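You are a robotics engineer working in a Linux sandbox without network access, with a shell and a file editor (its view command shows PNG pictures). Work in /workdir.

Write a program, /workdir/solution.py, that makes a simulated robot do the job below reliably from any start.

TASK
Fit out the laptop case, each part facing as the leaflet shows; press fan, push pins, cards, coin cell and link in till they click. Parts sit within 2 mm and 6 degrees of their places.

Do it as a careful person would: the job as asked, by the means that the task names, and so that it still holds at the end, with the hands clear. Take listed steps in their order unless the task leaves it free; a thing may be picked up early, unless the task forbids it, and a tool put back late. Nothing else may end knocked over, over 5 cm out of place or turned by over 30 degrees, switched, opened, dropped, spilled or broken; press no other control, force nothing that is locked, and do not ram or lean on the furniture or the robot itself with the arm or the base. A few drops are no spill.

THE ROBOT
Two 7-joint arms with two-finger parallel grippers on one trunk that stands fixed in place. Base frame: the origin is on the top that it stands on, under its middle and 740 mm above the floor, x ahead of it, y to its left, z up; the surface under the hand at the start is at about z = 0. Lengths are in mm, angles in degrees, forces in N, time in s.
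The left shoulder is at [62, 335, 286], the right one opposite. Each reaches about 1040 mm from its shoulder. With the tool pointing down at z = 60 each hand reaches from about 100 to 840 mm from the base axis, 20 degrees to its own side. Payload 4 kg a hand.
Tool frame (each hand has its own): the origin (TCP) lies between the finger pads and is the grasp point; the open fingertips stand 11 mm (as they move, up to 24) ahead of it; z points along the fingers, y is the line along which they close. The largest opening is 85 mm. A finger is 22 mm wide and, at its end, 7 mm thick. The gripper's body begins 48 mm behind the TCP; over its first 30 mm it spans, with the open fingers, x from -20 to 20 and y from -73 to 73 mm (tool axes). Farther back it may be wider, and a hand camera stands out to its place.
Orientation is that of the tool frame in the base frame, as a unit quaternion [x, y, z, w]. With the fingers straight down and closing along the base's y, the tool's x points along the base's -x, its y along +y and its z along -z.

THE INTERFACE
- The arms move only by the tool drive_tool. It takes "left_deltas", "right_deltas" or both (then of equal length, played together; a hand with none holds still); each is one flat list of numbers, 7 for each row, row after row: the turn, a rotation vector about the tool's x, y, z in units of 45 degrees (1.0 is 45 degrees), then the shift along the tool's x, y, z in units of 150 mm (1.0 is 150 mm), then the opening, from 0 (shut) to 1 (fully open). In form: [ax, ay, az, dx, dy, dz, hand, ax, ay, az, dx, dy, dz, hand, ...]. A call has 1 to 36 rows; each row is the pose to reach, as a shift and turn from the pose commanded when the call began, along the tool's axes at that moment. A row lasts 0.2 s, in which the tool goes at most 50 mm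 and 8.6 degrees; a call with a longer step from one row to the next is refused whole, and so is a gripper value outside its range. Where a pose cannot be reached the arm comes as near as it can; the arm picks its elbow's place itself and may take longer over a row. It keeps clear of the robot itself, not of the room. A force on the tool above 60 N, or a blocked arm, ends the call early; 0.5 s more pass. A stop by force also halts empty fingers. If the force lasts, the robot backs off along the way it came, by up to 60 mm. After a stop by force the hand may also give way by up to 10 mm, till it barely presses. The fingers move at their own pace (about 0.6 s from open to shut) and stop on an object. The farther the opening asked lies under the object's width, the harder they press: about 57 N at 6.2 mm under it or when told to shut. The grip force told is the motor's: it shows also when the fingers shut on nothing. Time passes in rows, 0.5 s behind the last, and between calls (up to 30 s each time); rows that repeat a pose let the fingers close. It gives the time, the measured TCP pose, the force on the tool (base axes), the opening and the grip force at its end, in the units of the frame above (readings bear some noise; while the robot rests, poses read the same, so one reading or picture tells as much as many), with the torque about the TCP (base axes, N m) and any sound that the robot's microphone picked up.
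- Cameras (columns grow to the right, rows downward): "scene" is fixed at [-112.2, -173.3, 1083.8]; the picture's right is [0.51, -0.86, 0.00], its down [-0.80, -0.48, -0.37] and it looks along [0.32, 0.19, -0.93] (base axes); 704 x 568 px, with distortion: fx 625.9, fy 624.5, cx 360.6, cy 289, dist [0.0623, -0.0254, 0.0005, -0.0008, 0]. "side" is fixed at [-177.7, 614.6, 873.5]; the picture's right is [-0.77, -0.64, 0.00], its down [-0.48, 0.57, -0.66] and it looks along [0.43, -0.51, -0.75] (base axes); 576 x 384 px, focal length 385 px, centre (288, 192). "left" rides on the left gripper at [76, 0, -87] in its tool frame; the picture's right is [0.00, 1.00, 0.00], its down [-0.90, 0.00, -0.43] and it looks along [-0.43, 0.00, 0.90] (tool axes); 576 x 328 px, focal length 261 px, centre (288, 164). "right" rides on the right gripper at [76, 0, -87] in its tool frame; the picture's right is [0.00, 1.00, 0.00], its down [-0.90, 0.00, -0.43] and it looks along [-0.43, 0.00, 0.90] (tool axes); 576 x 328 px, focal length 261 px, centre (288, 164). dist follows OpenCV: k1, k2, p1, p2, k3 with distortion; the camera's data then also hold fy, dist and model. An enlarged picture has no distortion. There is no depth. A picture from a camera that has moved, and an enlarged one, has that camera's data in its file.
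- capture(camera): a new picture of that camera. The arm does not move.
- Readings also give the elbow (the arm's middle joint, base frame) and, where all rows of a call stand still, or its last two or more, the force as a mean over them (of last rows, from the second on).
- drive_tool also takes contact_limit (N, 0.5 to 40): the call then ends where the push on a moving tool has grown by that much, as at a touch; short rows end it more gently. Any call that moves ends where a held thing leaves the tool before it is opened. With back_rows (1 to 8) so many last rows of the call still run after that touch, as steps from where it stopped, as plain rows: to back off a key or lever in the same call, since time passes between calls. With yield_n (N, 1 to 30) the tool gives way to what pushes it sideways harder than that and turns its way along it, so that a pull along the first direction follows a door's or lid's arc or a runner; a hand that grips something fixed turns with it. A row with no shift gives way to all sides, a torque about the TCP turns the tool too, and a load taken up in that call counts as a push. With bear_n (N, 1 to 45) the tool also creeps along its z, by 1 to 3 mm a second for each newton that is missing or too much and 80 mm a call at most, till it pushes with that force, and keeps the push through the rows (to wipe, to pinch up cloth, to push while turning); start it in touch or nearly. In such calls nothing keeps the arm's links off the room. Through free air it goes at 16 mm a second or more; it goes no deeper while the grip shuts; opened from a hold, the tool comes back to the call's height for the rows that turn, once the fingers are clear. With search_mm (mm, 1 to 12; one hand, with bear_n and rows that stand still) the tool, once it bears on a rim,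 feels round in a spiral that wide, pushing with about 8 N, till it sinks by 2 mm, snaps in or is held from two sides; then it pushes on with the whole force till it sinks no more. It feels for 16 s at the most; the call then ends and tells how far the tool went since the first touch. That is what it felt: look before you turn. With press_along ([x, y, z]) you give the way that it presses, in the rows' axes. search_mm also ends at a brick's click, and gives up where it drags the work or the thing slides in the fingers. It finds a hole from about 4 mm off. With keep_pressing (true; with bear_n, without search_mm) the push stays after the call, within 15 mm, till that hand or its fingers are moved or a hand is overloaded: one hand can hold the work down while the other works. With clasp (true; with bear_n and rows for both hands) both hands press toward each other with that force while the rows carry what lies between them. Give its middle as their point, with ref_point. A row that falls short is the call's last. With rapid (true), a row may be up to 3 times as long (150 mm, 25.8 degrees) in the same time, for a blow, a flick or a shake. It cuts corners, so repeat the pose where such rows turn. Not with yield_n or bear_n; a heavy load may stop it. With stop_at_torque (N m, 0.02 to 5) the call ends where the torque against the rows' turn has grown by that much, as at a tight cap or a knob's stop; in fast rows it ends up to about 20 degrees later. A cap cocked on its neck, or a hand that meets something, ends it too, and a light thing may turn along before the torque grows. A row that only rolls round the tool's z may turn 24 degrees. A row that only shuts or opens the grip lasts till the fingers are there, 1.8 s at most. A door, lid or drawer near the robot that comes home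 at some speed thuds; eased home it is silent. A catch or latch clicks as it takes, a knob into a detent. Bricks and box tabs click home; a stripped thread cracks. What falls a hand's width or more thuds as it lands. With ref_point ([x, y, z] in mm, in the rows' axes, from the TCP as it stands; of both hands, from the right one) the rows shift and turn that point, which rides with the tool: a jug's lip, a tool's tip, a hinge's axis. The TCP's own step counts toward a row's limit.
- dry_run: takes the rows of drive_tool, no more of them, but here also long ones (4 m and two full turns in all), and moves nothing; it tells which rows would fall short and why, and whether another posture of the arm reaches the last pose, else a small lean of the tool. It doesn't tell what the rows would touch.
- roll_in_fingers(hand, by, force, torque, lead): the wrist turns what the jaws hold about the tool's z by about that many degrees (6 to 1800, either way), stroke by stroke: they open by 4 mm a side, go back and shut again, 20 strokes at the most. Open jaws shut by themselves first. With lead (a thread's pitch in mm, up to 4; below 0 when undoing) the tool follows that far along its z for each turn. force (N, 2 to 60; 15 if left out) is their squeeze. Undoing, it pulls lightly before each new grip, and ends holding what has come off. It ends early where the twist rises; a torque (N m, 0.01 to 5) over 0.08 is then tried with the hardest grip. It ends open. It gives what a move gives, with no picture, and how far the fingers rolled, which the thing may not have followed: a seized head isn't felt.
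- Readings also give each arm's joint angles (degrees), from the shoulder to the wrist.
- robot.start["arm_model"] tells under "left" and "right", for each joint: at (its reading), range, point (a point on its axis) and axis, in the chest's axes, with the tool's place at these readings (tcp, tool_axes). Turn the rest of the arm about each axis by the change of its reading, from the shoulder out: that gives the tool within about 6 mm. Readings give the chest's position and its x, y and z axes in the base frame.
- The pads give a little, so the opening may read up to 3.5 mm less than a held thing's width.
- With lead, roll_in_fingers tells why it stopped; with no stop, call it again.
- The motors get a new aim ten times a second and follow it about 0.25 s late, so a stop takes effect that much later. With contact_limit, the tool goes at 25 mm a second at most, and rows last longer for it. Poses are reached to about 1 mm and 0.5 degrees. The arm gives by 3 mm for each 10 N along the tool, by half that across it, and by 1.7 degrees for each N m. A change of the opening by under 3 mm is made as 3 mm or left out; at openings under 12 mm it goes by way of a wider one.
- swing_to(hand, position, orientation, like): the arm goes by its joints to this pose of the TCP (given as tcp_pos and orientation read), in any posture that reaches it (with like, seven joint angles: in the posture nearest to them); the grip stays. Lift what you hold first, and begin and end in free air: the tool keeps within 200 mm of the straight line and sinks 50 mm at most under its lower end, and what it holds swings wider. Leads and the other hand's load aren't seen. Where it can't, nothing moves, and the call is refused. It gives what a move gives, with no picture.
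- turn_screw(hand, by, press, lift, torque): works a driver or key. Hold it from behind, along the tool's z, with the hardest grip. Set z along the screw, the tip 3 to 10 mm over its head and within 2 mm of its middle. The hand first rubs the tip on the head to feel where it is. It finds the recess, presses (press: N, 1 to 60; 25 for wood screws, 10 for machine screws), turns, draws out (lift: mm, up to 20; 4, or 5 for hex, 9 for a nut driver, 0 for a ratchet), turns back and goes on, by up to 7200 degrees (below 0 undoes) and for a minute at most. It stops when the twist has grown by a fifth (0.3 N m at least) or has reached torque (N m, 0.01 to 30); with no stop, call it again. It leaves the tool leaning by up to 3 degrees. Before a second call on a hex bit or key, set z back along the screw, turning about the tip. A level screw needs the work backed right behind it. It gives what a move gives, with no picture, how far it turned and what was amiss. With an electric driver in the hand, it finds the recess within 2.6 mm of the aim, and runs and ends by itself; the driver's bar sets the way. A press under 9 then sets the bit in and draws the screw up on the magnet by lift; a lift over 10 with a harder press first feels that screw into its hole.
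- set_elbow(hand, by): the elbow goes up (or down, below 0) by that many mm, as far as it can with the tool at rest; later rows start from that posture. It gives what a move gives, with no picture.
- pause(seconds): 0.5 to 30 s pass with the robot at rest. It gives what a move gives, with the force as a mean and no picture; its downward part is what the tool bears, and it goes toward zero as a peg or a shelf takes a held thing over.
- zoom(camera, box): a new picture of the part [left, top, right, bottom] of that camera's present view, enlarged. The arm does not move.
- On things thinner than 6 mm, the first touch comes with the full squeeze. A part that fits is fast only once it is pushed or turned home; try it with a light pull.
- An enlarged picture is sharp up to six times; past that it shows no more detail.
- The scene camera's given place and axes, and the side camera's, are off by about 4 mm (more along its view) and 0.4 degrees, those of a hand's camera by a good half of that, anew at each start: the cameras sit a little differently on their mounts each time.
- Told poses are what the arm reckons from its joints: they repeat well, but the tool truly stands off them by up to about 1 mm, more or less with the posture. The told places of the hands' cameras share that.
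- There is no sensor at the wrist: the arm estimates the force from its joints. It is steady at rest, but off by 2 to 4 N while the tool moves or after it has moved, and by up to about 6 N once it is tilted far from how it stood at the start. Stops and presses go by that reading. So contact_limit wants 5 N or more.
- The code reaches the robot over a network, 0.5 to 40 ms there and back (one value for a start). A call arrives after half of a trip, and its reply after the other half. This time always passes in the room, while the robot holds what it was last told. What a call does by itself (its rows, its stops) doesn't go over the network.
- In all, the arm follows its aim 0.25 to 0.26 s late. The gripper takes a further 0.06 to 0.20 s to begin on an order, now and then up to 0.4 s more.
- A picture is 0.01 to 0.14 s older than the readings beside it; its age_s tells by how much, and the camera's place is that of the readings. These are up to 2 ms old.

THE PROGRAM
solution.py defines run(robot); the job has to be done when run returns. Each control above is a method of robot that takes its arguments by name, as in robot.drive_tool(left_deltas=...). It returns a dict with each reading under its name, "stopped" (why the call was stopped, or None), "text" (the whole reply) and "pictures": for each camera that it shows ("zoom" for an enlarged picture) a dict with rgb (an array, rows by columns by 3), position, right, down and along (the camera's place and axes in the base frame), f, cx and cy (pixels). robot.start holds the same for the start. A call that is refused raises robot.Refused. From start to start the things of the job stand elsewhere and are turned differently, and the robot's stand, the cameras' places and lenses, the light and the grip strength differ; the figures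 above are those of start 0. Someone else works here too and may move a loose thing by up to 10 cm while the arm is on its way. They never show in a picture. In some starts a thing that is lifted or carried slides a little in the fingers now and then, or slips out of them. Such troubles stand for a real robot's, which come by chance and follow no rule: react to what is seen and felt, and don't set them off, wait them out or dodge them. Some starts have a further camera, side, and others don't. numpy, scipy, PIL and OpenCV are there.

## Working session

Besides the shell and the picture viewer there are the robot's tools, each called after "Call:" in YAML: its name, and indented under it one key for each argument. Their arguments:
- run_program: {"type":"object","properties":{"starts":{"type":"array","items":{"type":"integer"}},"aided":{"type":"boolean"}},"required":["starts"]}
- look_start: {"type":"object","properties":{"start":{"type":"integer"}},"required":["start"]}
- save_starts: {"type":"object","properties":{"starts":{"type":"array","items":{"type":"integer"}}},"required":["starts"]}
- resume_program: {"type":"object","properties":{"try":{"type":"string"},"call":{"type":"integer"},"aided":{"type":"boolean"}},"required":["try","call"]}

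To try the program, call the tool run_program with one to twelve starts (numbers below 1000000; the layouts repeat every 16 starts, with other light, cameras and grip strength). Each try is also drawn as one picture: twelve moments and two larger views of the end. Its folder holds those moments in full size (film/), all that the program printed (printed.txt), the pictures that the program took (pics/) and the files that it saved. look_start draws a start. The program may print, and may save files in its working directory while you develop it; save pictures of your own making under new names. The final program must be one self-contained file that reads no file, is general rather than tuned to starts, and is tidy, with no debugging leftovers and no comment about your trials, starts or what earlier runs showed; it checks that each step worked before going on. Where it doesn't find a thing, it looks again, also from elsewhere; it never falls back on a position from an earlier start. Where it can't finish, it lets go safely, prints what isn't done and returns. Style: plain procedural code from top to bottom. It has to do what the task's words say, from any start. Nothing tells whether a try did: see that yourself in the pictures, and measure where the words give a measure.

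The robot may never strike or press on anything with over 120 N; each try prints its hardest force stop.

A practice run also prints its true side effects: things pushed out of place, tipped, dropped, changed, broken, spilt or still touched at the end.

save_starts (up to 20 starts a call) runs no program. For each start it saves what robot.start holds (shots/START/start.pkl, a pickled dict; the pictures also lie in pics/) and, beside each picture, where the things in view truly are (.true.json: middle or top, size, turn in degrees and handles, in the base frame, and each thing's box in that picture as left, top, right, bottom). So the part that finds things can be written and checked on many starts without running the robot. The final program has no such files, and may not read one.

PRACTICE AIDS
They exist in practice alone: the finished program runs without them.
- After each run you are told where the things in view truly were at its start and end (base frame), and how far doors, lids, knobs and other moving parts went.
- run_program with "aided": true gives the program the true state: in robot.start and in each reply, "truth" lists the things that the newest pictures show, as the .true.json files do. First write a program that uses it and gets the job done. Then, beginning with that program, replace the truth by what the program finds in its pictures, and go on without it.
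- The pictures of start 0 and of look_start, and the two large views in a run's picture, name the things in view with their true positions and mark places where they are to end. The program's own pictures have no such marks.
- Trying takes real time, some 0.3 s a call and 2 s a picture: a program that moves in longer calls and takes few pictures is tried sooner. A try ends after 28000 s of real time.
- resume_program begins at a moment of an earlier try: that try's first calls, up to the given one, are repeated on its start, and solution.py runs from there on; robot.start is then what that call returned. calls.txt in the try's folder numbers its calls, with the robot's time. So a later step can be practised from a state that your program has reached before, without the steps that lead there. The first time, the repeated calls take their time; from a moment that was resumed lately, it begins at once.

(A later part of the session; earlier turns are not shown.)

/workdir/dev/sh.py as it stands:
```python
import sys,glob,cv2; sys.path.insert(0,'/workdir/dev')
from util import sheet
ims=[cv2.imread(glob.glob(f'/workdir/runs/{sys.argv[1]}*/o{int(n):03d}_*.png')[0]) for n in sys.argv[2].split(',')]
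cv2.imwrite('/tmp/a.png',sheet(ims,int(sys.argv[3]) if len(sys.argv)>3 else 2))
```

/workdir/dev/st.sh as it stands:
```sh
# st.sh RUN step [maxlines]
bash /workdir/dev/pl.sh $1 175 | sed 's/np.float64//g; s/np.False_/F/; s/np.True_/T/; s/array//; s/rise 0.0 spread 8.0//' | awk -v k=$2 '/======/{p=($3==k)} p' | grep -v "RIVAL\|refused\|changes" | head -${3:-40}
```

Call:
run_program:
  starts: [211,212,213,218,219,222]
  aided: true

```text
start 211: the program ran to its end; ended at 4240 s after 1855 calls; force stops 0; side effects: none; picture: runs/043_start211/film.png
truly, at the start (base frame, mm): blue touchpad board middle [484.0, -294.0, 15.0], turned -87.0 degrees; long battery pack middle [456.0, 366.0, 16.0], turned -91.0 degrees; laptop speaker middle [261.0, 462.0, 18.0], turned -91.0 degrees; lid hinge middle [286.0, 311.0, 18.0], turned -91.0 degrees; laptop speaker middle [260.0, 406.0, 18.0], turned -91.0 degrees; lid hinge middle [232.0, 312.0, 18.0], turned -91.0 degrees; copper heat sink middle [30.0, 149.0, 6.0], turned 99.0 degrees; green port board middle [467.0, -429.0, 17.0], turned -87.0 degrees; cooling fan middle [367.0, 292.0, 18.0], turned -91.0 degrees; push pin middle [438.0, -189.0, 6.0], turned 107.0 degrees; push pin middle [271.0, -531.0, 6.0], turned -57.0 degrees; green memory module middle [414.0, -290.0, 15.0], turned -87.0 degrees; green memory module middle [351.0, -293.0, 15.0], turned 93.0 degrees; red storage card middle [289.0, -301.0, 15.0], turned -87.0 degrees; coin cell middle [372.0, -448.0, 15.0], turned -87.0 degrees; radio card middle [369.0, -386.0, 15.0], turned -87.0 degrees
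truly, at the end (base frame, mm): blue touchpad board middle [220.0, 1.0, 13.0], turned -90.0 degrees; long battery pack middle [219.0, -5.0, 18.0], turned -90.0 degrees; laptop speaker middle [220.0, 134.0, 16.0], turned -90.0 degrees; lid hinge middle [377.0, 122.0, 16.0], turned -90.0 degrees; laptop speaker middle [331.0, -118.0, 25.0], turned -90.0 degrees; lid hinge middle [377.0, -122.0, 16.0], turned -91.0 degrees; copper heat sink middle [346.0, 96.0, 17.0], turned -90.0 degrees; green port board middle [313.0, -125.0, 17.0], turned -90.0 degrees; cooling fan middle [303.0, 124.0, 16.0], turned -90.0 degrees; push pin middle [368.0, 58.0, 21.0], turned -119.0 degrees; push pin middle [139.0, 28.0, 6.0], turned -103.0 degrees; green memory module middle [313.0, -18.0, 17.0], turned -90.0 degrees; green memory module middle [359.0, -18.0, 17.0], turned -90.0 degrees; red storage card middle [273.0, -8.0, 17.0], turned -90.0 degrees; coin cell middle [279.0, 62.0, 17.0], turned 0.0 degrees; radio card middle [97.0, 93.0, 11.0], turned 0.0 degrees
not sure: part 10, the pin, shows in its place, but no click was heard
not sure: part 16, the radio, shows in its place, but no click was heard

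start 212: the program ran to its end; ended at 3562 s after 1680 calls; force stops 0; side effects: none; picture: runs/043_start212/film.png
truly, at the start (base frame, mm): blue touchpad board middle [412.0, -126.0, 15.0], turned -95.0 degrees; long battery pack middle [328.0, 546.0, 16.0], turned -103.0 degrees; laptop speaker middle [158.0, 680.0, 18.0], turned -103.0 degrees; lid hinge middle [151.0, 528.0, 18.0], turned -103.0 degrees; laptop speaker middle [145.0, 625.0, 18.0], turned -103.0 degrees; lid hinge middle [98.0, 540.0, 18.0], turned -103.0 degrees; copper heat sink middle [270.0, 638.0, 15.0], turned -105.0 degrees; green port board middle [378.0, -258.0, 17.0], turned -95.0 degrees; cooling fan middle [225.0, 492.0, 18.0], turned -103.0 degrees; push pin middle [157.0, -256.0, 12.0], turned 54.0 degrees; push pin middle [322.0, -194.0, 12.0], turned 116.0 degrees; green memory module middle [344.0, -112.0, 15.0], turned -95.0 degrees; green memory module middle [280.0, -107.0, 15.0], turned 85.0 degrees; red storage card middle [218.0, -108.0, 15.0], turned -95.0 degrees; coin cell middle [281.0, -263.0, 15.0], turned -95.0 degrees; radio card middle [286.0, -202.0, 15.0], turned -95.0 degrees
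truly, at the end (base frame, mm): blue touchpad board middle [219.0, 200.0, 13.0], turned -90.0 degrees; long battery pack middle [219.0, 194.0, 18.0], turned -90.0 degrees; laptop speaker middle [219.0, 334.0, 16.0], turned -90.0 degrees; lid hinge middle [377.0, 322.0, 16.0], turned -90.0 degrees; laptop speaker middle [218.0, 65.0, 16.0], turned -90.0 degrees; lid hinge middle [376.0, 78.0, 16.0], turned -90.0 degrees; copper heat sink middle [345.0, 295.0, 17.0], turned -90.0 degrees; green port board middle [313.0, 74.0, 17.0], turned -90.0 degrees; cooling fan middle [303.0, 324.0, 16.0], turned -90.0 degrees; push pin middle [368.0, 258.0, 21.0], turned -135.0 degrees; push pin middle [322.0, 258.0, 21.0], turned 165.0 degrees; green memory module middle [313.0, 182.0, 17.0], turned -90.0 degrees; green memory module middle [359.0, 182.0, 17.0], turned -90.0 degrees; red storage card middle [273.0, 192.0, 17.0], turned -90.0 degrees; coin cell middle [111.0, 177.0, 2.0], turned 67.0 degrees; radio card middle [324.0, 81.0, 19.0], turned -90.0 degrees
not sure: part 13, the coin, shows in its place, but no click was heard

start 213: the program ran to its end; ended at 2417 s after 1244 calls; force stops 0; side effects: none; picture: runs/043_start213/film.png
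truly, at the start (base frame, mm): blue touchpad board middle [346.0, -514.0, 15.0], turned -91.0 degrees; long battery pack middle [342.0, 146.0, 16.0], turned -92.0 degrees; laptop speaker middle [149.0, 244.0, 18.0], turned -92.0 degrees; lid hinge middle [172.0, 93.0, 18.0], turned -92.0 degrees; laptop speaker middle [148.0, 188.0, 18.0], turned -92.0 degrees; lid hinge middle [118.0, 95.0, 18.0], turned -92.0 degrees; copper heat sink middle [256.0, 193.0, 16.0], turned -92.0 degrees; green port board middle [322.0, -648.0, 17.0], turned -91.0 degrees; cooling fan middle [252.0, 73.0, 18.0], turned -92.0 degrees; push pin middle [532.0, -433.0, 6.0], turned 109.0 degrees; push pin middle [490.0, -386.0, 6.0], turned 110.0 degrees; green memory module middle [277.0, -506.0, 15.0], turned -91.0 degrees; green memory module middle [213.0, -505.0, 15.0], turned 89.0 degrees; red storage card middle [151.0, -510.0, 15.0], turned -91.0 degrees; coin cell middle [225.0, -661.0, 15.0], turned -91.0 degrees; radio card middle [226.0, -599.0, 15.0], turned -91.0 degrees
truly, at the end (base frame, mm): blue touchpad board middle [219.0, -200.0, 13.0], turned -90.0 degrees; long battery pack middle [219.0, -207.0, 19.0], turned -90.0 degrees; laptop speaker middle [219.0, -66.0, 16.0], turned -90.0 degrees; lid hinge middle [376.0, -78.0, 16.0], turned -90.0 degrees; laptop speaker middle [219.0, -335.0, 16.0], turned -90.0 degrees; lid hinge middle [376.0, -322.0, 16.0], turned -90.0 degrees; copper heat sink middle [345.0, -105.0, 17.0], turned -90.0 degrees; green port board middle [313.0, -326.0, 17.0], turned -90.0 degrees; cooling fan middle [303.0, -77.0, 16.0], turned -90.0 degrees; push pin middle [322.0, -143.0, 21.0], turned 142.0 degrees; push pin middle [368.0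, -143.0, 21.0], turned 111.0 degrees; green memory module middle [313.0, -219.0, 17.0], turned -90.0 degrees; green memory module middle [359.0, -219.0, 17.0], turned -90.0 degrees; red storage card middle [273.0, -209.0, 17.0], turned -90.0 degrees; coin cell middle [279.0, -139.0, 17.0], turned -91.0 degrees; radio card middle [324.0, -319.0, 19.0], turned -91.0 degrees
all parts are in

start 218: the program ran to its end; ended at 4762 s after 2066 calls; force stops 0; side effects: none; picture: runs/043_start218/film.png
truly, at the start (base frame, mm): blue touchpad board middle [432.0, -144.0, 15.0], turned -104.0 degrees; long battery pack middle [352.0, 562.0, 16.0], turned -99.0 degrees; laptop speaker middle [173.0, 683.0, 18.0], turned -99.0 degrees; lid hinge middle [177.0, 530.0, 18.0], turned -99.0 degrees; laptop speaker middle [164.0, 628.0, 18.0], turned -99.0 degrees; lid hinge middle [123.0, 539.0, 18.0], turned -99.0 degrees; copper heat sink middle [507.0, 533.0, 6.0], turned 81.0 degrees; green port board middle [377.0, -268.0, 17.0], turned -104.0 degrees; cooling fan middle [254.0, 500.0, 18.0], turned -99.0 degrees; push pin middle [129.0, -221.0, 7.0], turned 133.0 degrees; push pin middle [47.0, -147.0, 6.0], turned -137.0 degrees; green memory module middle [368.0, -119.0, 15.0], turned -104.0 degrees; green memory module middle [306.0, -103.0, 15.0], turned 76.0 degrees; red storage card middle [244.0, -93.0, 15.0], turned -104.0 degrees; coin cell middle [280.0, -257.0, 15.0], turned -104.0 degrees; radio card middle [296.0, -197.0, 15.0], turned -104.0 degrees
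truly, at the end (base frame, mm): blue touchpad board middle [170.0, 200.0, 13.0], turned -90.0 degrees; long battery pack middle [382.0, 342.0, 6.0], turned -89.0 degrees; laptop speaker middle [169.0, 66.0, 16.0], turned -91.0 degrees; lid hinge middle [327.0, 78.0, 16.0], turned -90.0 degrees; laptop speaker middle [170.0, 334.0, 16.0], turned -90.0 degrees; lid hinge middle [327.0, 322.0, 16.0], turned -90.0 degrees; copper heat sink middle [295.0, 296.0, 17.0], turned -90.0 degrees; green port board middle [264.0, 75.0, 17.0], turned -90.0 degrees; cooling fan middle [253.0, 324.0, 16.0], turned -90.0 degrees; push pin middle [317.0, 109.0, 17.0], turned -1.0 degrees; push pin middle [318.0, 258.0, 21.0], turned 42.0 degrees; green memory module middle [263.0, 182.0, 17.0], turned -90.0 degrees; green memory module middle [309.0, 182.0, 17.0], turned -90.0 degrees; red storage card middle [223.0, 192.0, 17.0], turned -90.0 degrees; coin cell middle [311.0, -1.0, 2.0], turned -68.0 degrees; radio card middle [275.0, 82.0, 19.0], turned -90.0 degrees
not sure: part 10, the pin, shows in its place, but no click was heard
not sure: part 13, the coin, shows in its place, but no click was heard

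start 219: the program ran to its end; ended at 4462 s after 1689 calls; force stops 0; side effects: none; picture: runs/043_start219/film.png
truly, at the start (base frame, mm): blue touchpad board middle [464.0, -242.0, 15.0], turned -90.0 degrees; long battery pack middle [397.0, 443.0, 16.0], turned -81.0 degrees; laptop speaker middle [189.0, 501.0, 18.0], turned -81.0 degrees; lid hinge middle [240.0, 358.0, 18.0], turned -81.0 degrees; laptop speaker middle [198.0, 446.0, 18.0], turned -81.0 degrees; lid hinge middle [187.0, 349.0, 18.0], turned -81.0 degrees; copper heat sink middle [303.0, 472.0, 16.0], turned -81.0 degrees; green port board middle [442.0, -376.0, 17.0], turned -90.0 degrees; cooling fan middle [323.0, 353.0, 18.0], turned -81.0 degrees; push pin middle [43.0, -212.0, 6.0], turned -59.0 degrees; push pin middle [296.0, -302.0, 12.0], turned 6.0 degrees; green memory module middle [395.0, -234.0, 15.0], turned -90.0 degrees; green memory module middle [331.0, -235.0, 15.0], turned 90.0 degrees; red storage card middle [269.0, -241.0, 15.0], turned -90.0 degrees; coin cell middle [346.0, -391.0, 15.0], turned -90.0 degrees; radio card middle [346.0, -329.0, 15.0], turned -90.0 degrees
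truly, at the end (base frame, mm): blue touchpad board middle [359.0, -126.0, 11.0], turned -101.0 degrees; long battery pack middle [169.0, 44.0, 18.0], turned -90.0 degrees; laptop speaker middle [169.0, 185.0, 16.0], turned -90.0 degrees; lid hinge middle [58.0, 144.0, 5.0], turned 90.0 degrees; laptop speaker middle [169.0, -83.0, 16.0], turned -90.0 degrees; lid hinge middle [187.0, 349.0, 18.0], turned -81.0 degrees; copper heat sink middle [295.0, 146.0, 17.0], turned -90.0 degrees; green port board middle [263.0, -75.0, 17.0], turned -90.0 degrees; cooling fan middle [253.0, 174.0, 16.0], turned -90.0 degrees; push pin middle [272.0, 108.0, 21.0], turned -147.0 degrees; push pin middle [318.0, 108.0, 21.0], turned 119.0 degrees; green memory module middle [309.0, 32.0, 17.0], turned -90.0 degrees; green memory module middle [263.0, 32.0, 17.0], turned -90.0 degrees; red storage card middle [223.0, 42.0, 17.0], turned -90.0 degrees; coin cell middle [229.0, 112.0, 17.0], turned -96.0 degrees; radio card middle [274.0, -68.0, 19.0], turned -90.0 degrees
all parts are in

start 222: the program ran to its end; ended at 4674 s after 1911 calls; force stops 0; side effects: none; picture: runs/043_start222/film.png
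truly, at the start (base frame, mm): blue touchpad board middle [433.0, -39.0, 15.0], turned -91.0 degrees; long battery pack middle [391.0, 574.0, 16.0], turned -78.0 degrees; laptop speaker middle [180.0, 622.0, 18.0], turned -78.0 degrees; lid hinge middle [239.0, 482.0, 18.0], turned -78.0 degrees; laptop speaker middle [192.0, 568.0, 18.0], turned -78.0 degrees; lid hinge middle [186.0, 470.0, 18.0], turned -78.0 degrees; copper heat sink middle [296.0, 598.0, 16.0], turned -78.0 degrees; green port board middle [408.0, -173.0, 17.0], turned -91.0 degrees; cooling fan middle [321.0, 481.0, 18.0], turned -78.0 degrees; push pin middle [210.0, -193.0, 12.0], turned -117.0 degrees; push pin middle [125.0, -37.0, 6.0], turned 20.0 degrees; green memory module middle [364.0, -30.0, 15.0], turned -91.0 degrees; green memory module middle [300.0, -29.0, 15.0], turned 89.0 degrees; red storage card middle [238.0, -35.0, 15.0], turned -91.0 degrees; coin cell middle [312.0, -185.0, 15.0], turned -91.0 degrees; radio card middle [313.0, -123.0, 15.0], turned -91.0 degrees
truly, at the end (base frame, mm): blue touchpad board middle [220.0, 200.0, 13.0], turned -90.0 degrees; long battery pack middle [220.0, 194.0, 18.0], turned -90.0 degrees; laptop speaker middle [220.0, 66.0, 16.0], turned -90.0 degrees; lid hinge middle [333.0, 413.0, 5.0], turned -68.0 degrees; laptop speaker middle [220.0, 334.0, 16.0], turned 90.0 degrees; lid hinge middle [377.0, 322.0, 16.0], turned -90.0 degrees; copper heat sink middle [346.0, 296.0, 17.0], turned -90.0 degrees; green port board middle [313.0, 75.0, 17.0], turned -90.0 degrees; cooling fan middle [304.0, 324.0, 16.0], turned -90.0 degrees; push pin middle [257.0, 5.0, 11.0], turned 167.0 degrees; push pin middle [369.0, 258.0, 21.0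], turned -140.0 degrees; green memory module middle [360.0, 182.0, 17.0], turned -90.0 degrees; green memory module middle [314.0, 182.0, 17.0], turned -90.0 degrees; red storage card middle [274.0, 192.0, 17.0], turned -90.0 degrees; coin cell middle [280.0, 262.0, 17.0], turned 1.0 degrees; radio card middle [324.0, 82.0, 19.0], turned -90.0 degrees
not sure: part 10, the pin, shows in its place, but no click was heard
```

```bash
cd /workdir; for d in runs/043_*; do echo "$d: $(grep GAVE $d/log.txt | tr '\n' ' ') $(grep -c 'practice drop' $d/log.txt) drops, real slips $(grep -c 'left the tool' $d/log.txt)"; done; cat dev/pl.sh
```

```text
runs/043_start211: [2195] GAVE UP 9 [4021] GAVE UP 15 [4178] GAVE UP 1 [4216] GAVE UP 9 [4227] GAVE UP 15  15 drops, real slips 9
runs/043_start212: [3041] GAVE UP 12  16 drops, real slips 0
runs/043_start213:  17 drops, real slips 0
runs/043_start218: [2192] GAVE UP 9 [3273] GAVE UP 12 [4569] GAVE UP 16 [4614] GAVE UP 9 [4718] GAVE UP 12 [4752] GAVE UP 16  16 drops, real slips 3
runs/043_start219: [1224] GAVE UP 2 [2073] GAVE UP 3 [2618] GAVE UP 5 [4438] GAVE UP 2 [4450] GAVE UP 3  16 drops, real slips 5
runs/043_start222: [2153] GAVE UP 3 [3726] GAVE UP 9 [4649] GAVE UP 3 [4666] GAVE UP 9  15 drops, real slips 2
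#!/bin/bash
d=$(ls -d /workdir/runs/$1* | head -1); f=$d/log.txt; [ -f $f ] || f=$d/printed.txt
sed 's/stops so far: [0-9]*, the hardest at [0-9]* N//; s/head pan, tilt: \[[^]]*\]//; s/  */ /g; s/\[ /[/g' $f | grep -v "^\[[0-9]*\] \(swing_to\|drive_tool\) \[[^a-z]*\] *$" | grep -v "^\.\?$" | grep -v "^\[[0-9]*\] case \[[^a-z]*$" | grep -v STATE | cut -c1-${2:-190}
```

```bash
cd /workdir && bash dev/st.sh 043_start211 9 45; echo; bash dev/st.sh 043_start218 9 45
```

```text
[1551] ====== 9 pin
[1590] locate 138 pin 0.99 [271.4 -531.8 6.1] yaw 123 lean 0.5 moved 3 TRUE(271,-531,6 yaw -57 tilt 90 z[0, 11])
[1622] locate 140 pin 0.96 [271.1 -532.8 7.4] yaw 123 lean 0.6 moved 1 TRUE(271,-531,6 yaw -57 tilt 90 z[0, 11])
[1622] PLAN right tilt 1 cost 10.54 ('head', 0)  ('stage', ([325., -531.]), 0)
[1628] lower short 0.03 lat [-0.25 -0.55] F [0.2, -0.4, -0.4] False
[1631] picked 10.8 35.8
[1645] lower short 0.23 lat [0.21 -0.13] F [1.3, 1.1, 0.1] False
[1654] locate 142 pin 0.97 [322.6 -533. 7.3] yaw -44 lean 0.4 moved 3 TRUE(324,-533,6 yaw -135 tilt 90 z[-2, 13])
[1654] PLAN right tilt 10 cost 1.76 square  
[1658] lower short 0.51 lat [-0.1 0.19] F [0.6, 1.7, 1.7] False
[1661] picked 10.8 36.2
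[1667] DROP at [292. 36. 48.]
[1667] failed: practice drop
[1674] seek pin 0.66(472,265,18) 0.70(330,-298,7)
[1695] locate 145 pin 0.85 [331.1 -298.6 13.6] yaw -147 lean 93.9 moved 1 TRUE(330,-298,13 yaw -73 tilt 178 z[6, 20])
[1695] PLAN left tilt 45 cost 10.7 (11, 0)  ('stage', ([205., -219.]), 0)
[1706] lower short 4.93 lat [-0.59 -1.73] F [-5.1, 0.2, 7.4] False
[1706] pick failed grip 11 (40.1, 40.0, 0.0, [-1.2, -1.3, -0.2])
[1706] failed: the fingers met something
[1720] locate 147 pin 0.78 [329.9 -298.8 15. ] yaw 82 lean 89.6 moved 1 TRUE(329,-299,13 yaw -72 tilt 180 z[6, 20])
[1720] PLAN left tilt 45 cost 13.03 (4.1, 1) rise 0.9 spread 8.0 ('stage', ([205., -219.]), 0)
[1729] lower short 0.62 lat [-0.51 0.23] F [-2.6, 0.3, 3.1] False
[1733] pick failed grip 4.1 (-1.9, 0.0, 43.6, [-2.4, 0.8, 1.7])
[1733] failed: the grip did not take
[1746] locate 149 pin 0.86 [325.4 -303. 15. ] yaw 0 lean 88.9 moved 5 TRUE(325,-302,13 yaw -101 tilt 180 z[6, 20])
[1746] PLAN left tilt 45 cost 13.03 (4.1, 2) rise 0.9 spread 8.0 ('stage', ([205., -219.]), 0)
[1756] lower short 0.09 lat [-0.13 -0.09] F [-0.2, 1.4, 0.8] False
[1759] pick failed grip 4.1 (-1.9, 0.0, 46.6, [-0.8, 1.3, 1.2])
[1759] failed: the grip did not take
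[1775] locate 151 pin 0.92 [330.6 -317.9 14. ] yaw -122 lean 92.3 moved 15 TRUE(330,-318,13 yaw -156 tilt 180 z[6, 20])
[1775] PLAN left tilt 45 cost 12.85 (4.1, 0)  ('stage', ([205., -219.]), 0)
[1784] lower short -0.3 lat [-0.05 0.51] F [-2.6, -0.5, 0.3] False
[1787] pick failed grip 4.1 (-1.9, 0.0, 47.8, [-2.3, -0.6, 2.0])
[1787] failed: the grip did not take
[1801] locate 153 pin 0.78 [329.8 -318.8 14.7] yaw 99 lean 90.3 moved 1 TRUE(329,-318,13 yaw -156 tilt 180 z[6, 20])
[1820] locate 155 pin 0.92 [330.1 -318.3 13. ] yaw -122 lean 91.4 moved 1 TRUE(329,-318,13 yaw -156 tilt 180 z[6, 20])
[1820] PLAN left tilt 45 cost 14.14 (11, 1) rise 1.72 spread 3.5 ('stage', ([205., -219.]), 0)
[1829] lower short 4.42 lat [-1.15 -2.36] F [-3.7, -3.0, 5.7] False
[1829] pick failed grip 11 (-1.9, 0.0, 47.8, [-2.3, -0.6, 2.0])
[1829] failed: the fingers met something
[1850] locate 157 pin 0.72 [329.8 -318.4 14.7] yaw 111 lean 91.0 moved 0 TRUE(330,-318,13 yaw -156 tilt 180 z[6, 20])
[1874] locate 159 pin 0.76 [330.3 -318.7 14. ] yaw 105 lean 91.0 moved 0 TRUE(330,-318,13 yaw -156 tilt 180 z[6, 20])
[1874] PLAN left tilt 45 cost 16.73 (4.1, 1) rise 0.6 spread 8.0 ('stage', ([205., -219.]), 0)
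[1883] lower short 0.97 lat [-1.69 -0.45] F [-2.9, 1.1, 3.3] False
[1886] pick failed grip 4.1 (-1.9, 0.0, 46.6, [-2.5, 0.0, 0.5])

[1570] ====== 9 pin
[1608] locate 128 pin 0.97 [130.8 -222.4 7.1] yaw -141 lean 93.0 moved 1 TRUE(129,-221,7 yaw 133 tilt 180 z[0, 14])
[1608] PLAN left tilt 45 cost 10.44 (11, 0) rise 0.31 spread 8.0 ('stage', ([325., -18.]), 0)
[1614] lower short 1.15 lat [-0.16 -0.5 ] F [-0.9, 1.8, 2.5] False
[1617] picked 10.8 36.2
[1628] lower short 0.24 lat [0.25 0.32] F [0.8, 0.6, 0.3] False
[1650] locate 130 pin 0.96 [322.4 -20.4 5.2] yaw 46 lean 0.8 moved 4 TRUE(323,-18,6 yaw 135 tilt 90 z[-2, 13])
[1650] PLAN right tilt 11 cost 1.76 square  
[1654] lower short -0.03 lat [-0.01 0. ] F [-0.7, 0.1, 2.0] False
[1657] picked 10.8 37.2
[1673] DROP at [120. 90. 42.]
[1673] failed: practice drop
[1690] seek pin 0.63(-126,77,8) 0.62(-89,86,5) 0.60(115,355,19) 0.95(335,105,18)
[1710] locate 133 pin 0.85 [332.3 106.1 16.3] yaw -95 lean 4.6 moved 3 TRUE(333,106,17 yaw 175 tilt 90 z[9, 24])
[1710] PLAN right tilt 22 cost 16.93 ('ends', -7) rise 1.2 spread 8.0 ('stage', ([328., -15.]), 0)
[1718] lower short 1.05 lat [0.03 0.47] F [0.2, 1.1, 0.8] False
[1721] pick failed grip 13.8 (7.8, 8.8, 1.9, [-1.1, -1.3, 2.5])
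[1721] failed: the grip did not take
[1730] locate 136 pin 0.93 [332.6 105.5 16.8] yaw -95 lean 1.5 moved 1 TRUE(333,106,17 yaw 175 tilt 90 z[9, 24])
[1730] PLAN right tilt 22 cost 20.03 ('ends', -7) rise 0.3 spread 8.0 ('stage', ([328., -15.]), 0)
[1738] lower short 1.56 lat [-0.66 1.71] F [0.4, 1.1, 3.5] False
[1742] pick failed grip 13.8 (7.8, 7.5, 1.9, [-1.3, -1.6, 3.7])
[1742] failed: the grip did not take
[1752] locate 139 pin 0.93 [332.5 107.3 16.1] yaw -94 lean 0.7 moved 2 TRUE(333,107,17 yaw 176 tilt 90 z[9, 24])
[1752] PLAN right tilt 22 cost 26.28 ('ends', -7) rise 0.3 spread 3.5 ('stage', ([328., -15.]), 0)
[1759] lower short 2.8 lat [0.21 0.05] F [-0.4, -2.3, 6.3] False
[1763] pick failed grip 13.8 (7.8, 8.5, 2.3, [-0.6, -2.6, 6.6])
[1763] failed: the grip did not take
[1772] locate 142 pin 0.95 [332.7 108.1 16.5] yaw -90 lean 3.7 moved 1 TRUE(333,108,17 yaw -180 tilt 90 z[9, 24])
[1794] locate 145 pin 0.95 [333.1 108.4 16.3] yaw -90 lean 0.3 moved 1 TRUE(333,108,17 yaw -180 tilt 90 z[9, 24])
[1817] locate 148 pin 0.96 [332.7 107.9 16.5] yaw -90 lean 0.2 moved 1 TRUE(333,108,17 yaw -180 tilt 90 z[9, 24])
[1817] PLAN right tilt 22 cost 29.23 ('ends', -7) rise 1.5 spread 8.0 ('stage', ([328., -15.]), 0)
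[1826] lower short 1.85 lat [0.91 0.55] F [-0.3, 0.4, 3.5] False
[1830] pick failed grip 13.8 (7.8, 8.1, 0.6, [-2.1, -1.2, 5.1])
[1830] failed: the grip did not take
[1839] locate 151 pin 0.97 [332.5 107.6 16.3] yaw -89 lean 1.5 moved 0 TRUE(333,107,16 yaw -178 tilt 90 z[9, 24])
[1861] locate 154 pin 0.95 [333. 108.1 16.4] yaw -88 lean 1.2 moved 1 TRUE(333,107,16 yaw -178 tilt 90 z[9, 24])
[1885] locate 157 pin 0.0 [-114.1 54.8 32. ] yaw 50 lean 3.3 moved 25 TRUE(333,107,16 yaw -178 tilt 90 z[9, 24])
[1938] GLIDE right False [96.2 51.9 -16.4 61.5 6.4 85.5 147.2] [102.91 54.45 0. 61.68 -5.9 85.15 165.61]
[1938] two_views FAILED there is no clear way
[1938] failed: there is no clear way
[1938] two_views FAILED there is no second view
[1938] failed: there is no second view
[1953] locate 159 pin 0.0 [-89.7 78.2 32.5] yaw -137 lean 29.5 moved 8 TRUE(333,107,16 yaw -178 tilt 90 z[9, 24])
[2049] seek pin 0.65(30,-393,8) 0.63(-111,75,6) 0.52(-81,76,21) 0.45(355,57,18)
```

```bash
cd /workdir && python3 dev/sh.py 043_start211 144,145,149,151,155,159 3 && cp /tmp/a.png /tmp/b1.png && python3 dev/sh.py 043_start218 133,142,151 3 && python3 -c "
import cv2,numpy as np
cv2.imwrite('/tmp/a.png',np.vstack([cv2.imread(f'/tmp/{n}.png') for n in ('b1','a')]))"
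```

```text
(no output)
```

View /tmp/a.png

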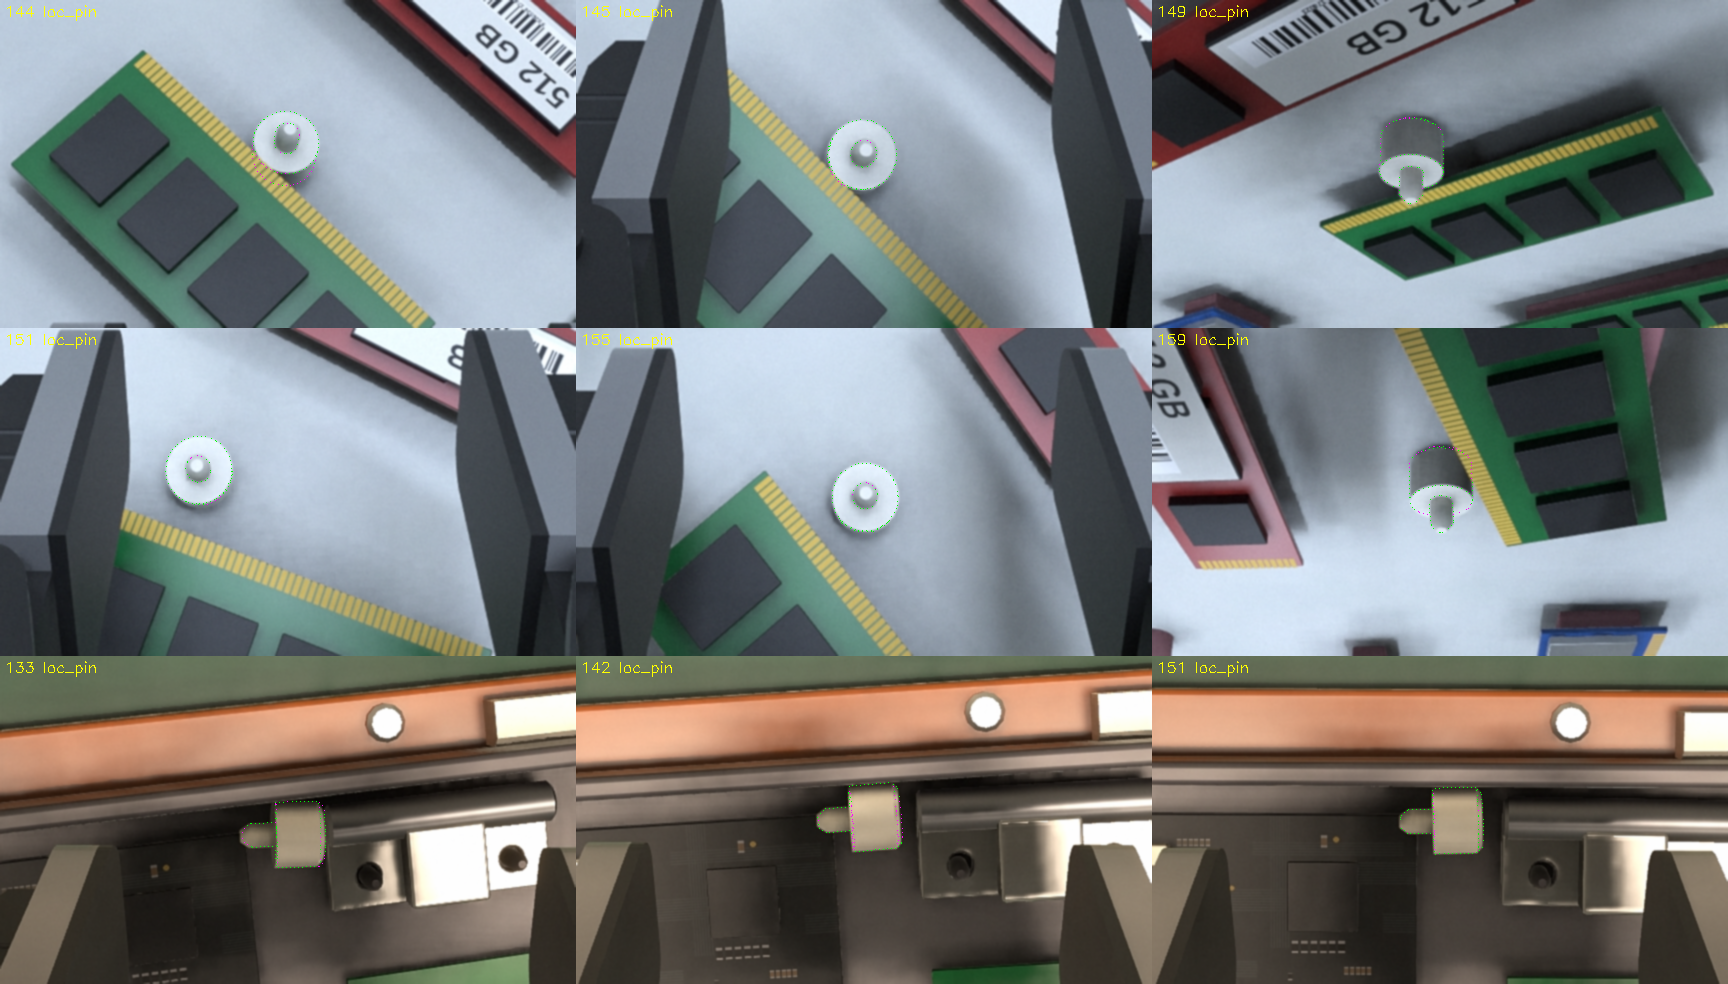

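```bash
cd /workdir && bash dev/st.sh 043_start212 12 30; echo; bash dev/st.sh 043_start218 12 30
```

```text
[2252] ====== 12 coin
[2283] locate 185 coin 0.89 [280.5 -264.3 14.7] yaw -94 lean 1.5 moved 2 TRUE(281,-263,15 yaw -95 tilt 0 z[13, 16])
[2283] PLAN right tilt 8 cost 2.89 (1, 0)  
[2287] lower short -0.23 lat [-0.15 -0. ] F [-0.7, -0.5, -0.5] False
[2290] picked 20.0 16.7
[2295] DROP at [400. -2. 47.]
[2295] failed: practice drop
[2308] seek coin 0.92(279,-183,7) 0.35(283,-263,7)
[2334] locate 188 coin 0.78 [280.2 -183.5 16.2] yaw -90 lean 138.9 moved 1 TRUE(281,-184,13 yaw -91 tilt 40 z[5, 21])
[2360] locate 190 coin 0.84 [280.8 -183.6 15.5] yaw -89 lean 138.0 moved 1 TRUE(281,-184,13 yaw -91 tilt 40 z[5, 21])
[2360] PLAN left tilt 28 cost 22.26 (7, 0, F)  ('stage', ([301., -19.]), 50)
[2368] lower short 0.64 lat [-0.03 0.18] F [-0.4, 0.4, 2.3] False
[2371] picked 20.0 27.1
[2395] lower short -0.24 lat [-0.21 0.36] F [-1.7, 2.5, 1.1] False
[2427] locate 192 coin 0.68 [300.1 -15.3 2.3] yaw 35 lean 8.9 moved 4 TRUE(301,-14,2 yaw 95 tilt 180 z[0, 3])
[2438] locate 194 coin 0.76 [300.2 -14.8 5.9] yaw -49 lean 172.3 moved 1 TRUE(301,-14,2 yaw 95 tilt 180 z[0, 3])
[2438] PLAN right tilt 0 cost 65.92 (7, 0, F) rise 0.99 spread 8.0 ('stage', ([349., -19.]), 114)
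[2459] lower short -0.18 lat [0.38 0.44] F [-1.2, 1.8, 1.7] False
[2462] picked 20.0 29.6
[2474] lower short 10.17 lat [0.22 0.56] F [-0.6, 0.7, 1.6] True
[2492] locate 196 coin 0.82 [365.6 -34.2 6.2] yaw -163 lean 169.0 moved 22 TRUE(366,-33,2 yaw 96 tilt 180 z[0, 3])
[2519] locate 198 coin 0.77 [365.9 -33.9 5.4] yaw 108 lean 172.8 moved 1 TRUE(366,-33,2 yaw 96 tilt 180 z[0, 3])
[2540] locate 200 coin 0.86 [365.5 -34. 6. ] yaw -73 lean 172.0 moved 1 TRUE(366,-33,2 yaw 96 tilt 180 z[0, 3])
[2540] PLAN right tilt 0 cost 66.06 (7, 0, F) rise 0.99 spread 8.0 ('stage', ([301., -19.]), 120)
[2545] lower short -0.06 lat [0.3 0.14] F [-0.4, 0.4, 0.5] False
[2548] picked 19.6 26.4
[2569] lower short -0.26 lat [-0.11 0.2 ] F [0.2, 0.8, 0.6] False
[2588] locate 202 coin 0.66 [285.7 -5.5 3.4] yaw 28 lean 156.8 moved 21 TRUE(287,-4,2 yaw -65 tilt 180 z[0, 3])
[2615] locate 204 coin 0.62 [286.9 -4.4 5.8] yaw 119 lean 170.8 moved 2 TRUE(287,-4,2 yaw -65 tilt 180 z[0, 3])
[2634] locate 206 coin 0.75 [286.1 -5. 6.6] yaw -59 lean 171.6 moved 1 TRUE(287,-4,2 yaw -65 tilt 180 z[0, 3])

[2491] ====== 12 coin
[2516] locate 205 coin 0.92 [280.6 -258.6 13.4] yaw -104 lean 1.5 moved 4 TRUE(280,-257,15 yaw -104 tilt 0 z[13, 16])
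[2542] locate 207 coin 0.91 [280.9 -257.7 13.3] yaw -105 lean 2.5 moved 1 TRUE(280,-257,15 yaw -104 tilt 0 z[13, 16])
[2542] PLAN right tilt 8 cost 2.25 (0, 0)  
[2546] lower short -0.11 lat [0.68 -0.29] F [1.1, 0.3, 0.4] False
[2548] picked 20.0 16.9
[2553] DROP at [454. 45. 46.]
[2553] failed: practice drop
[2572] seek coin 0.62(585,-411,14) 0.85(279,-251,19) 0.30(313,-88,21)
[2597] locate 210 coin 0.88 [277.9 -248.1 14.2] yaw -69 lean 136.7 moved 3 TRUE(277,-248,13 yaw -83 tilt 43 z[4, 23])
[2621] locate 212 coin 0.76 [277.3 -246.5 14.4] yaw -66 lean 136.4 moved 2 TRUE(277,-248,13 yaw -83 tilt 43 z[4, 23])
[2621] PLAN right tilt 34 cost 27.11 (7, 0, T) rise 2.4 spread 8.0 ('stage', ([327., -16.]), 52)
[2626] lower short 0.65 lat [0.17 0. ] F [-0.7, 2.8, 3.2] False
[2629] picked 19.2 23.0
[2643] lower short 1.59 lat [0.3 0.65] F [1.4, -0.6, 4.9] False
[2657] locate 214 coin 0.89 [326.5 -11.4 3.6] yaw 123 lean 172.8 moved 5 TRUE(326,-12,2 yaw 105 tilt 180 z[0, 3])
[2683] locate 216 coin 0.67 [326.2 -14.3 3.9] yaw -53 lean 170.7 moved 3 TRUE(326,-12,2 yaw 105 tilt 180 z[0, 3])
[2683] PLAN right tilt 0 cost 65.91 (7, 0, F) rise 0.99 spread 8.0 ('stage', ([399., -40.]), 114)
[2703] lower short 0.19 lat [0.18 -0.24] F [-0.9, -0.1, 1.9] False
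[2706] picked 19.6 22.9
[2725] lower short 8.34 lat [0.67 0.24] F [2.4, -1.9, -1.1] True
[2738] locate 218 coin 0.69 [415.7 -55.7 1.5] yaw 40 lean 6.5 moved 23 TRUE(416,-55,2 yaw -15 tilt 180 z[0, 3])
[2745] locate 220 coin 0.81 [415.2 -55.4 4.1] yaw 36 lean 172.1 moved 1 TRUE(416,-55,2 yaw -15 tilt 180 z[0, 3])
[2774] locate 222 coin 0.65 [417.4 -57.5 6. ] yaw 126 lean 160.9 moved 3 TRUE(416,-55,2 yaw -15 tilt 180 z[0, 3])
[2796] locate 224 coin 0.69 [417.8 -57.8 3.8] yaw -52 lean 172.1 moved 1 TRUE(416,-55,2 yaw -15 tilt 180 z[0, 3])
[2805] locate 226 coin 0.67 [415.8 -57.5 4.7] yaw -54 lean 170.6 moved 2 TRUE(416,-55,2 yaw -15 tilt 180 z[0, 3])
[2805] PLAN right tilt 0 cost 66.04 (7, 0, F) rise 0.99 spread 8.0 ('stage', ([351., -16.]), 114)
[2823] lower short -0.12 lat [-0.09 -0.33] F [1.0, 1.6, -0.7] False
[2826] picked 19.6 23.1
[2846] lower short 5.21 lat [0.35 0.72] F [1.4, 0.8, 0.5] True
```

```bash
cd /workdir && f() { bash dev/st.sh $1 $2 $3 | grep -v "pick failed\|inhand" | cut -c1-135; echo; }; f 043_start211 15 50; f 043_start218 16 34
```

```text
[3282] ====== 15 radio
[3301] locate 285 radio 0.84 [368.8 -386.8 14.5] yaw -87 lean 1.2 moved 1 TRUE(369,-386,15 yaw -87 tilt 0 z[13, 17])
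[3301] PLAN right tilt 8 cost 2.8 (0, 0)  
[3306] lower short 0.2 lat [0.27 0.14] F [0.3, 1.2, -1.2] False
[3309] picked 22.1 17.0
[3314] DROP at [265. 64. 40.]
[3314] failed: practice drop
[3320] seek radio 0.92(348,-242,5) 0.26(309,-418,8) 0.25(368,-394,9)
[3345] locate 288 radio 0.85 [348.9 -244.2 10.3] yaw -89 lean 178.5 moved 2 TRUE(349,-243,8 yaw 91 tilt 180 z[6, 10])
[3368] locate 290 radio 0.7 [348.6 -244.9 11. ] yaw 91 lean 178.8 moved 1 TRUE(349,-243,8 yaw 91 tilt 180 z[6, 10])
[3380] locate 292 radio 0.69 [348.2 -243.8 11. ] yaw 92 lean 178.8 moved 1 TRUE(349,-243,8 yaw 91 tilt 180 z[6, 10])
[3380] PLAN right tilt 36 cost 60.45 (10, 0, F) rise 2.74 spread 8.0 ('stage', ([110., 92.]), 84)
[3388] lower short 0.23 lat [-0.48 -0.52] F [0.9, 1.3, -0.6] False
[3390] picked 30.0 26.8
[3404] lower short 1.17 lat [0.01 -0.15] F [0.1, -0.5, 0.9] False
[3425] locate 294 radio 0.35 [98.6 92.3 11.9] yaw -24 lean 86.7 moved 12 TRUE(97,93,11 yaw 0 tilt 90 z[0, 22])
[3453] seek radio
[3466] seek radio 0.55(375,114,22) 0.31(331,96,20) 0.28(352,134,23) 0.27(329,125,13)
[3481] locate 298 radio 0.47 [382.2 112. 16.8] yaw 88 lean 45.5 moved 7 TRUE(97,93,11 yaw 0 tilt 90 z[0, 22])
[3520] locate 301 radio 0.72 [309.4 108.6 20.6] yaw 90 lean 173.4 moved 25 TRUE(97,93,11 yaw 0 tilt 90 z[0, 22])
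[3520] failed impossible
[3567] locate 304 radio 0.4 [368.7 121.3 28.8] yaw 89 lean 124.2 moved 21 TRUE(97,93,11 yaw 0 tilt 90 z[0, 22])
[3606] locate 307 radio 0.57 [313.5 112.8 22.1] yaw -179 lean 174.7 moved 19 TRUE(97,93,11 yaw 0 tilt 90 z[0, 22])
[3606] failed impossible
[3704] seek radio
[3704] seek radio 0.83(217,-137,13) 0.82(216,130,13) 0.69(186,-142,17) 0.68(187,142,21)
[3753] locate 310 radio 0.49 [224.9 -134.2 21. ] yaw 91 lean 166.0 moved 8 TRUE(97,93,11 yaw 0 tilt 90 z[0, 22])
[3788] locate 313 radio 0.42 [219.2 133.7 8. ] yaw 90 lean 171.1 moved 5 TRUE(97,93,11 yaw 0 tilt 90 z[0, 22])
[3836] seek radio 0.69(186,-142,17) 0.68(187,142,21) 0.43(376,-113,13)
[3840] seek radio 0.69(186,-142,17) 0.68(187,142,21) 0.43(376,-113,13) 0.36(361,251,22) 0.26(412,-252,6)
[3853] seek radio 0.69(186,-142,17) 0.68(187,142,21) 0.43(376,-113,13) 0.36(361,251,22) 0.26(412,-252,6)
[3874] seek radio 0.69(186,-142,17) 0.68(187,142,21) 0.43(376,-113,13) 0.36(361,251,22) 0.26(412,-252,6) 0.42(260,479,-1)
[3885] seek radio 0.69(186,-142,17) 0.68(187,142,21) 0.43(376,-113,13) 0.36(361,251,22) 0.26(412,-252,6) 0.42(260,479,-1) 0.48(19,147,1
[3905] seek radio 0.69(186,-142,17) 0.68(187,142,21) 0.43(376,-113,13) 0.36(361,251,22) 0.26(412,-252,6) 0.42(260,479,-1) 0.48(19,147,1
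[3921] seek radio 0.69(186,-142,17) 0.68(187,142,21) 0.43(376,-113,13) 0.36(361,251,22) 0.26(412,-252,6) 0.42(260,479,-1) 0.48(19,147,1
[3934] seek radio 0.69(186,-142,17) 0.68(187,142,21) 0.43(376,-113,13) 0.36(361,251,22) 0.26(412,-252,6) 0.42(260,479,-1) 0.48(19,147,1
[3944] seek radio 0.69(186,-142,17) 0.68(187,142,21) 0.43(376,-113,13) 0.36(361,251,22) 0.26(412,-252,6) 0.42(260,479,-1) 0.48(19,147,1
[3956] seek radio 0.69(186,-142,17) 0.68(187,142,21) 0.43(376,-113,13) 0.36(361,251,22) 0.26(412,-252,6) 0.42(260,479,-1) 0.48(19,147,1
[3987] locate 326 radio 0.82 [212.5 -134.5 17.2] yaw -90 lean 2.2 moved 27 TRUE(97,93,11 yaw 0 tilt 90 z[0, 22])
[3987] PLAN left tilt 8 cost 2.56 (0, 0)  
[3993] lower short 0.59 lat [-0.13 -0.19] F [-1.2, 1.2, 1.0] False
[3996] picked 21.6 16.6
[4000] drive_tool [324.58 -118.36 53.92] [-2.0, 1.2, 0.4] stopped in row 2 (left hand): the held thing left the tool; the commanded pos
[4000] failed: stopped on the way down
[4021] seek radio 0.68(187,142,21) 0.73(379,126,9) 0.62(326,-125,14) 0.58(364,-130,21)
[4021] failed: step time is up
[4021] failed: step time is up
[4021] failed: step time is up
[4021] failed: step time is up
[4021] failed: step time is up

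[3860] ====== 16 battery
[3882] locate 329 battery 0.84 [354.6 567.7 11.9] yaw -99 lean 0.6 moved 2 TRUE(352,562,16 yaw -99 tilt 0 z[13, 19])
[3882] PLAN left tilt 15 cost 6.14 (0, 1)  
[3886] lower short 0.21 lat [-0.15 -0.5 ] F [-1.2, 1.3, 0.1] False
[3889] picked 54.0 17.5
[3894] DROP at [-362. 112. 42.]
[3894] failed: practice drop
[3900] seek battery 0.91(348,555,1) 0.26(293,560,0)
[3912] locate 332 battery 0.83 [347.1 557.1 12.4] yaw -90 lean 0.5 moved 2 TRUE(346,551,16 yaw -90 tilt 0 z[13, 19])
[3912] PLAN left tilt 22 cost 3.86 (0, 0)  
[3917] lower short 0.16 lat [0.33 0.53] F [-0.7, 0.5, 0.2] False
[3920] picked 54.0 16.9
[3923] swing_to [368.26 329.88 77.03] [-0.4, 2.2, -0.3] stopped (left hand): the held thing left the tool; the commanded pose is now th
[3923] failed: stopped on the way
[3932] seek battery 0.62(383,344,11)
[3953] locate 335 battery 0.84 [383.1 347.3 3.2] yaw -90 lean 1.8 moved 3 TRUE(382,342,6 yaw -89 tilt 2 z[0, 12])
[3965] locate 337 battery 0.84 [383. 347.4 3. ] yaw -90 lean 1.8 moved 0 TRUE(382,342,6 yaw -89 tilt 2 z[0, 12])
[4053] seek battery 0.60(383,346,8)
[4053] seek battery 0.60(383,346,8) 0.60(538,49,0) 0.40(521,418,8) 0.37(234,325,14)
[4083] locate 339 battery 0.85 [383.2 347.2 3.3] yaw -90 lean 1.9 moved 1 TRUE(382,342,6 yaw -89 tilt 2 z[0, 12])
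[4095] locate 341 battery 0.83 [383.1 347.2 3.2] yaw -90 lean 1.9 moved 0 TRUE(382,342,6 yaw -89 tilt 2 z[0, 12])
[4139] locate 343 battery 0.66 [259.4 353.8 21.8] yaw 180 lean 113.6 moved 38 TRUE(382,342,6 yaw -89 tilt 2 z[0, 12])
[4173] locate 346 battery 0.56 [239.2 349.7 49. ] yaw -179 lean 108.9 moved 22 TRUE(382,342,6 yaw -89 tilt 2 z[0, 12])
[4173] failed: no battery was found within reach
[4299] seek battery
[4299] seek battery 0.42(382,346,7) 0.44(311,251,16) 0.41(536,39,33)
[4329] locate 349 battery 0.43 [331.9 188.1 3.7] yaw -94 lean 78.1 moved 66 TRUE(382,342,6 yaw -89 tilt 2 z[0, 12])
[4364] locate 352 battery 0.83 [383.2 347.4 3.3] yaw -90 lean 1.8 moved 2 TRUE(382,342,6 yaw -89 tilt 2 z[0, 12])
[4377] locate 354 battery 0.83 [383.3 347.4 3.3] yaw -90 lean 1.8 moved 0 TRUE(382,342,6 yaw -89 tilt 2 z[0, 12])
[4481] seek battery
[4481] seek battery 0.26(385,347,9) 0.34(523,417,7) 0.40(314,261,11)
[4522] locate 356 battery 0.32 [340.9 236.7 18.2] yaw -95 lean 76.5 moved 36 TRUE(382,342,6 yaw -89 tilt 2 z[0, 12])
[4557] locate 359 battery 0.83 [383.2 347.5 3.2] yaw -90 lean 1.9 moved 2 TRUE(382,342,6 yaw -89 tilt 2 z[0, 12])
[4569] locate 361 battery 0.83 [383.2 347.5 3.2] yaw -90 lean 1.9 moved 0 TRUE(382,342,6 yaw -89 tilt 2 z[0, 12])
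```

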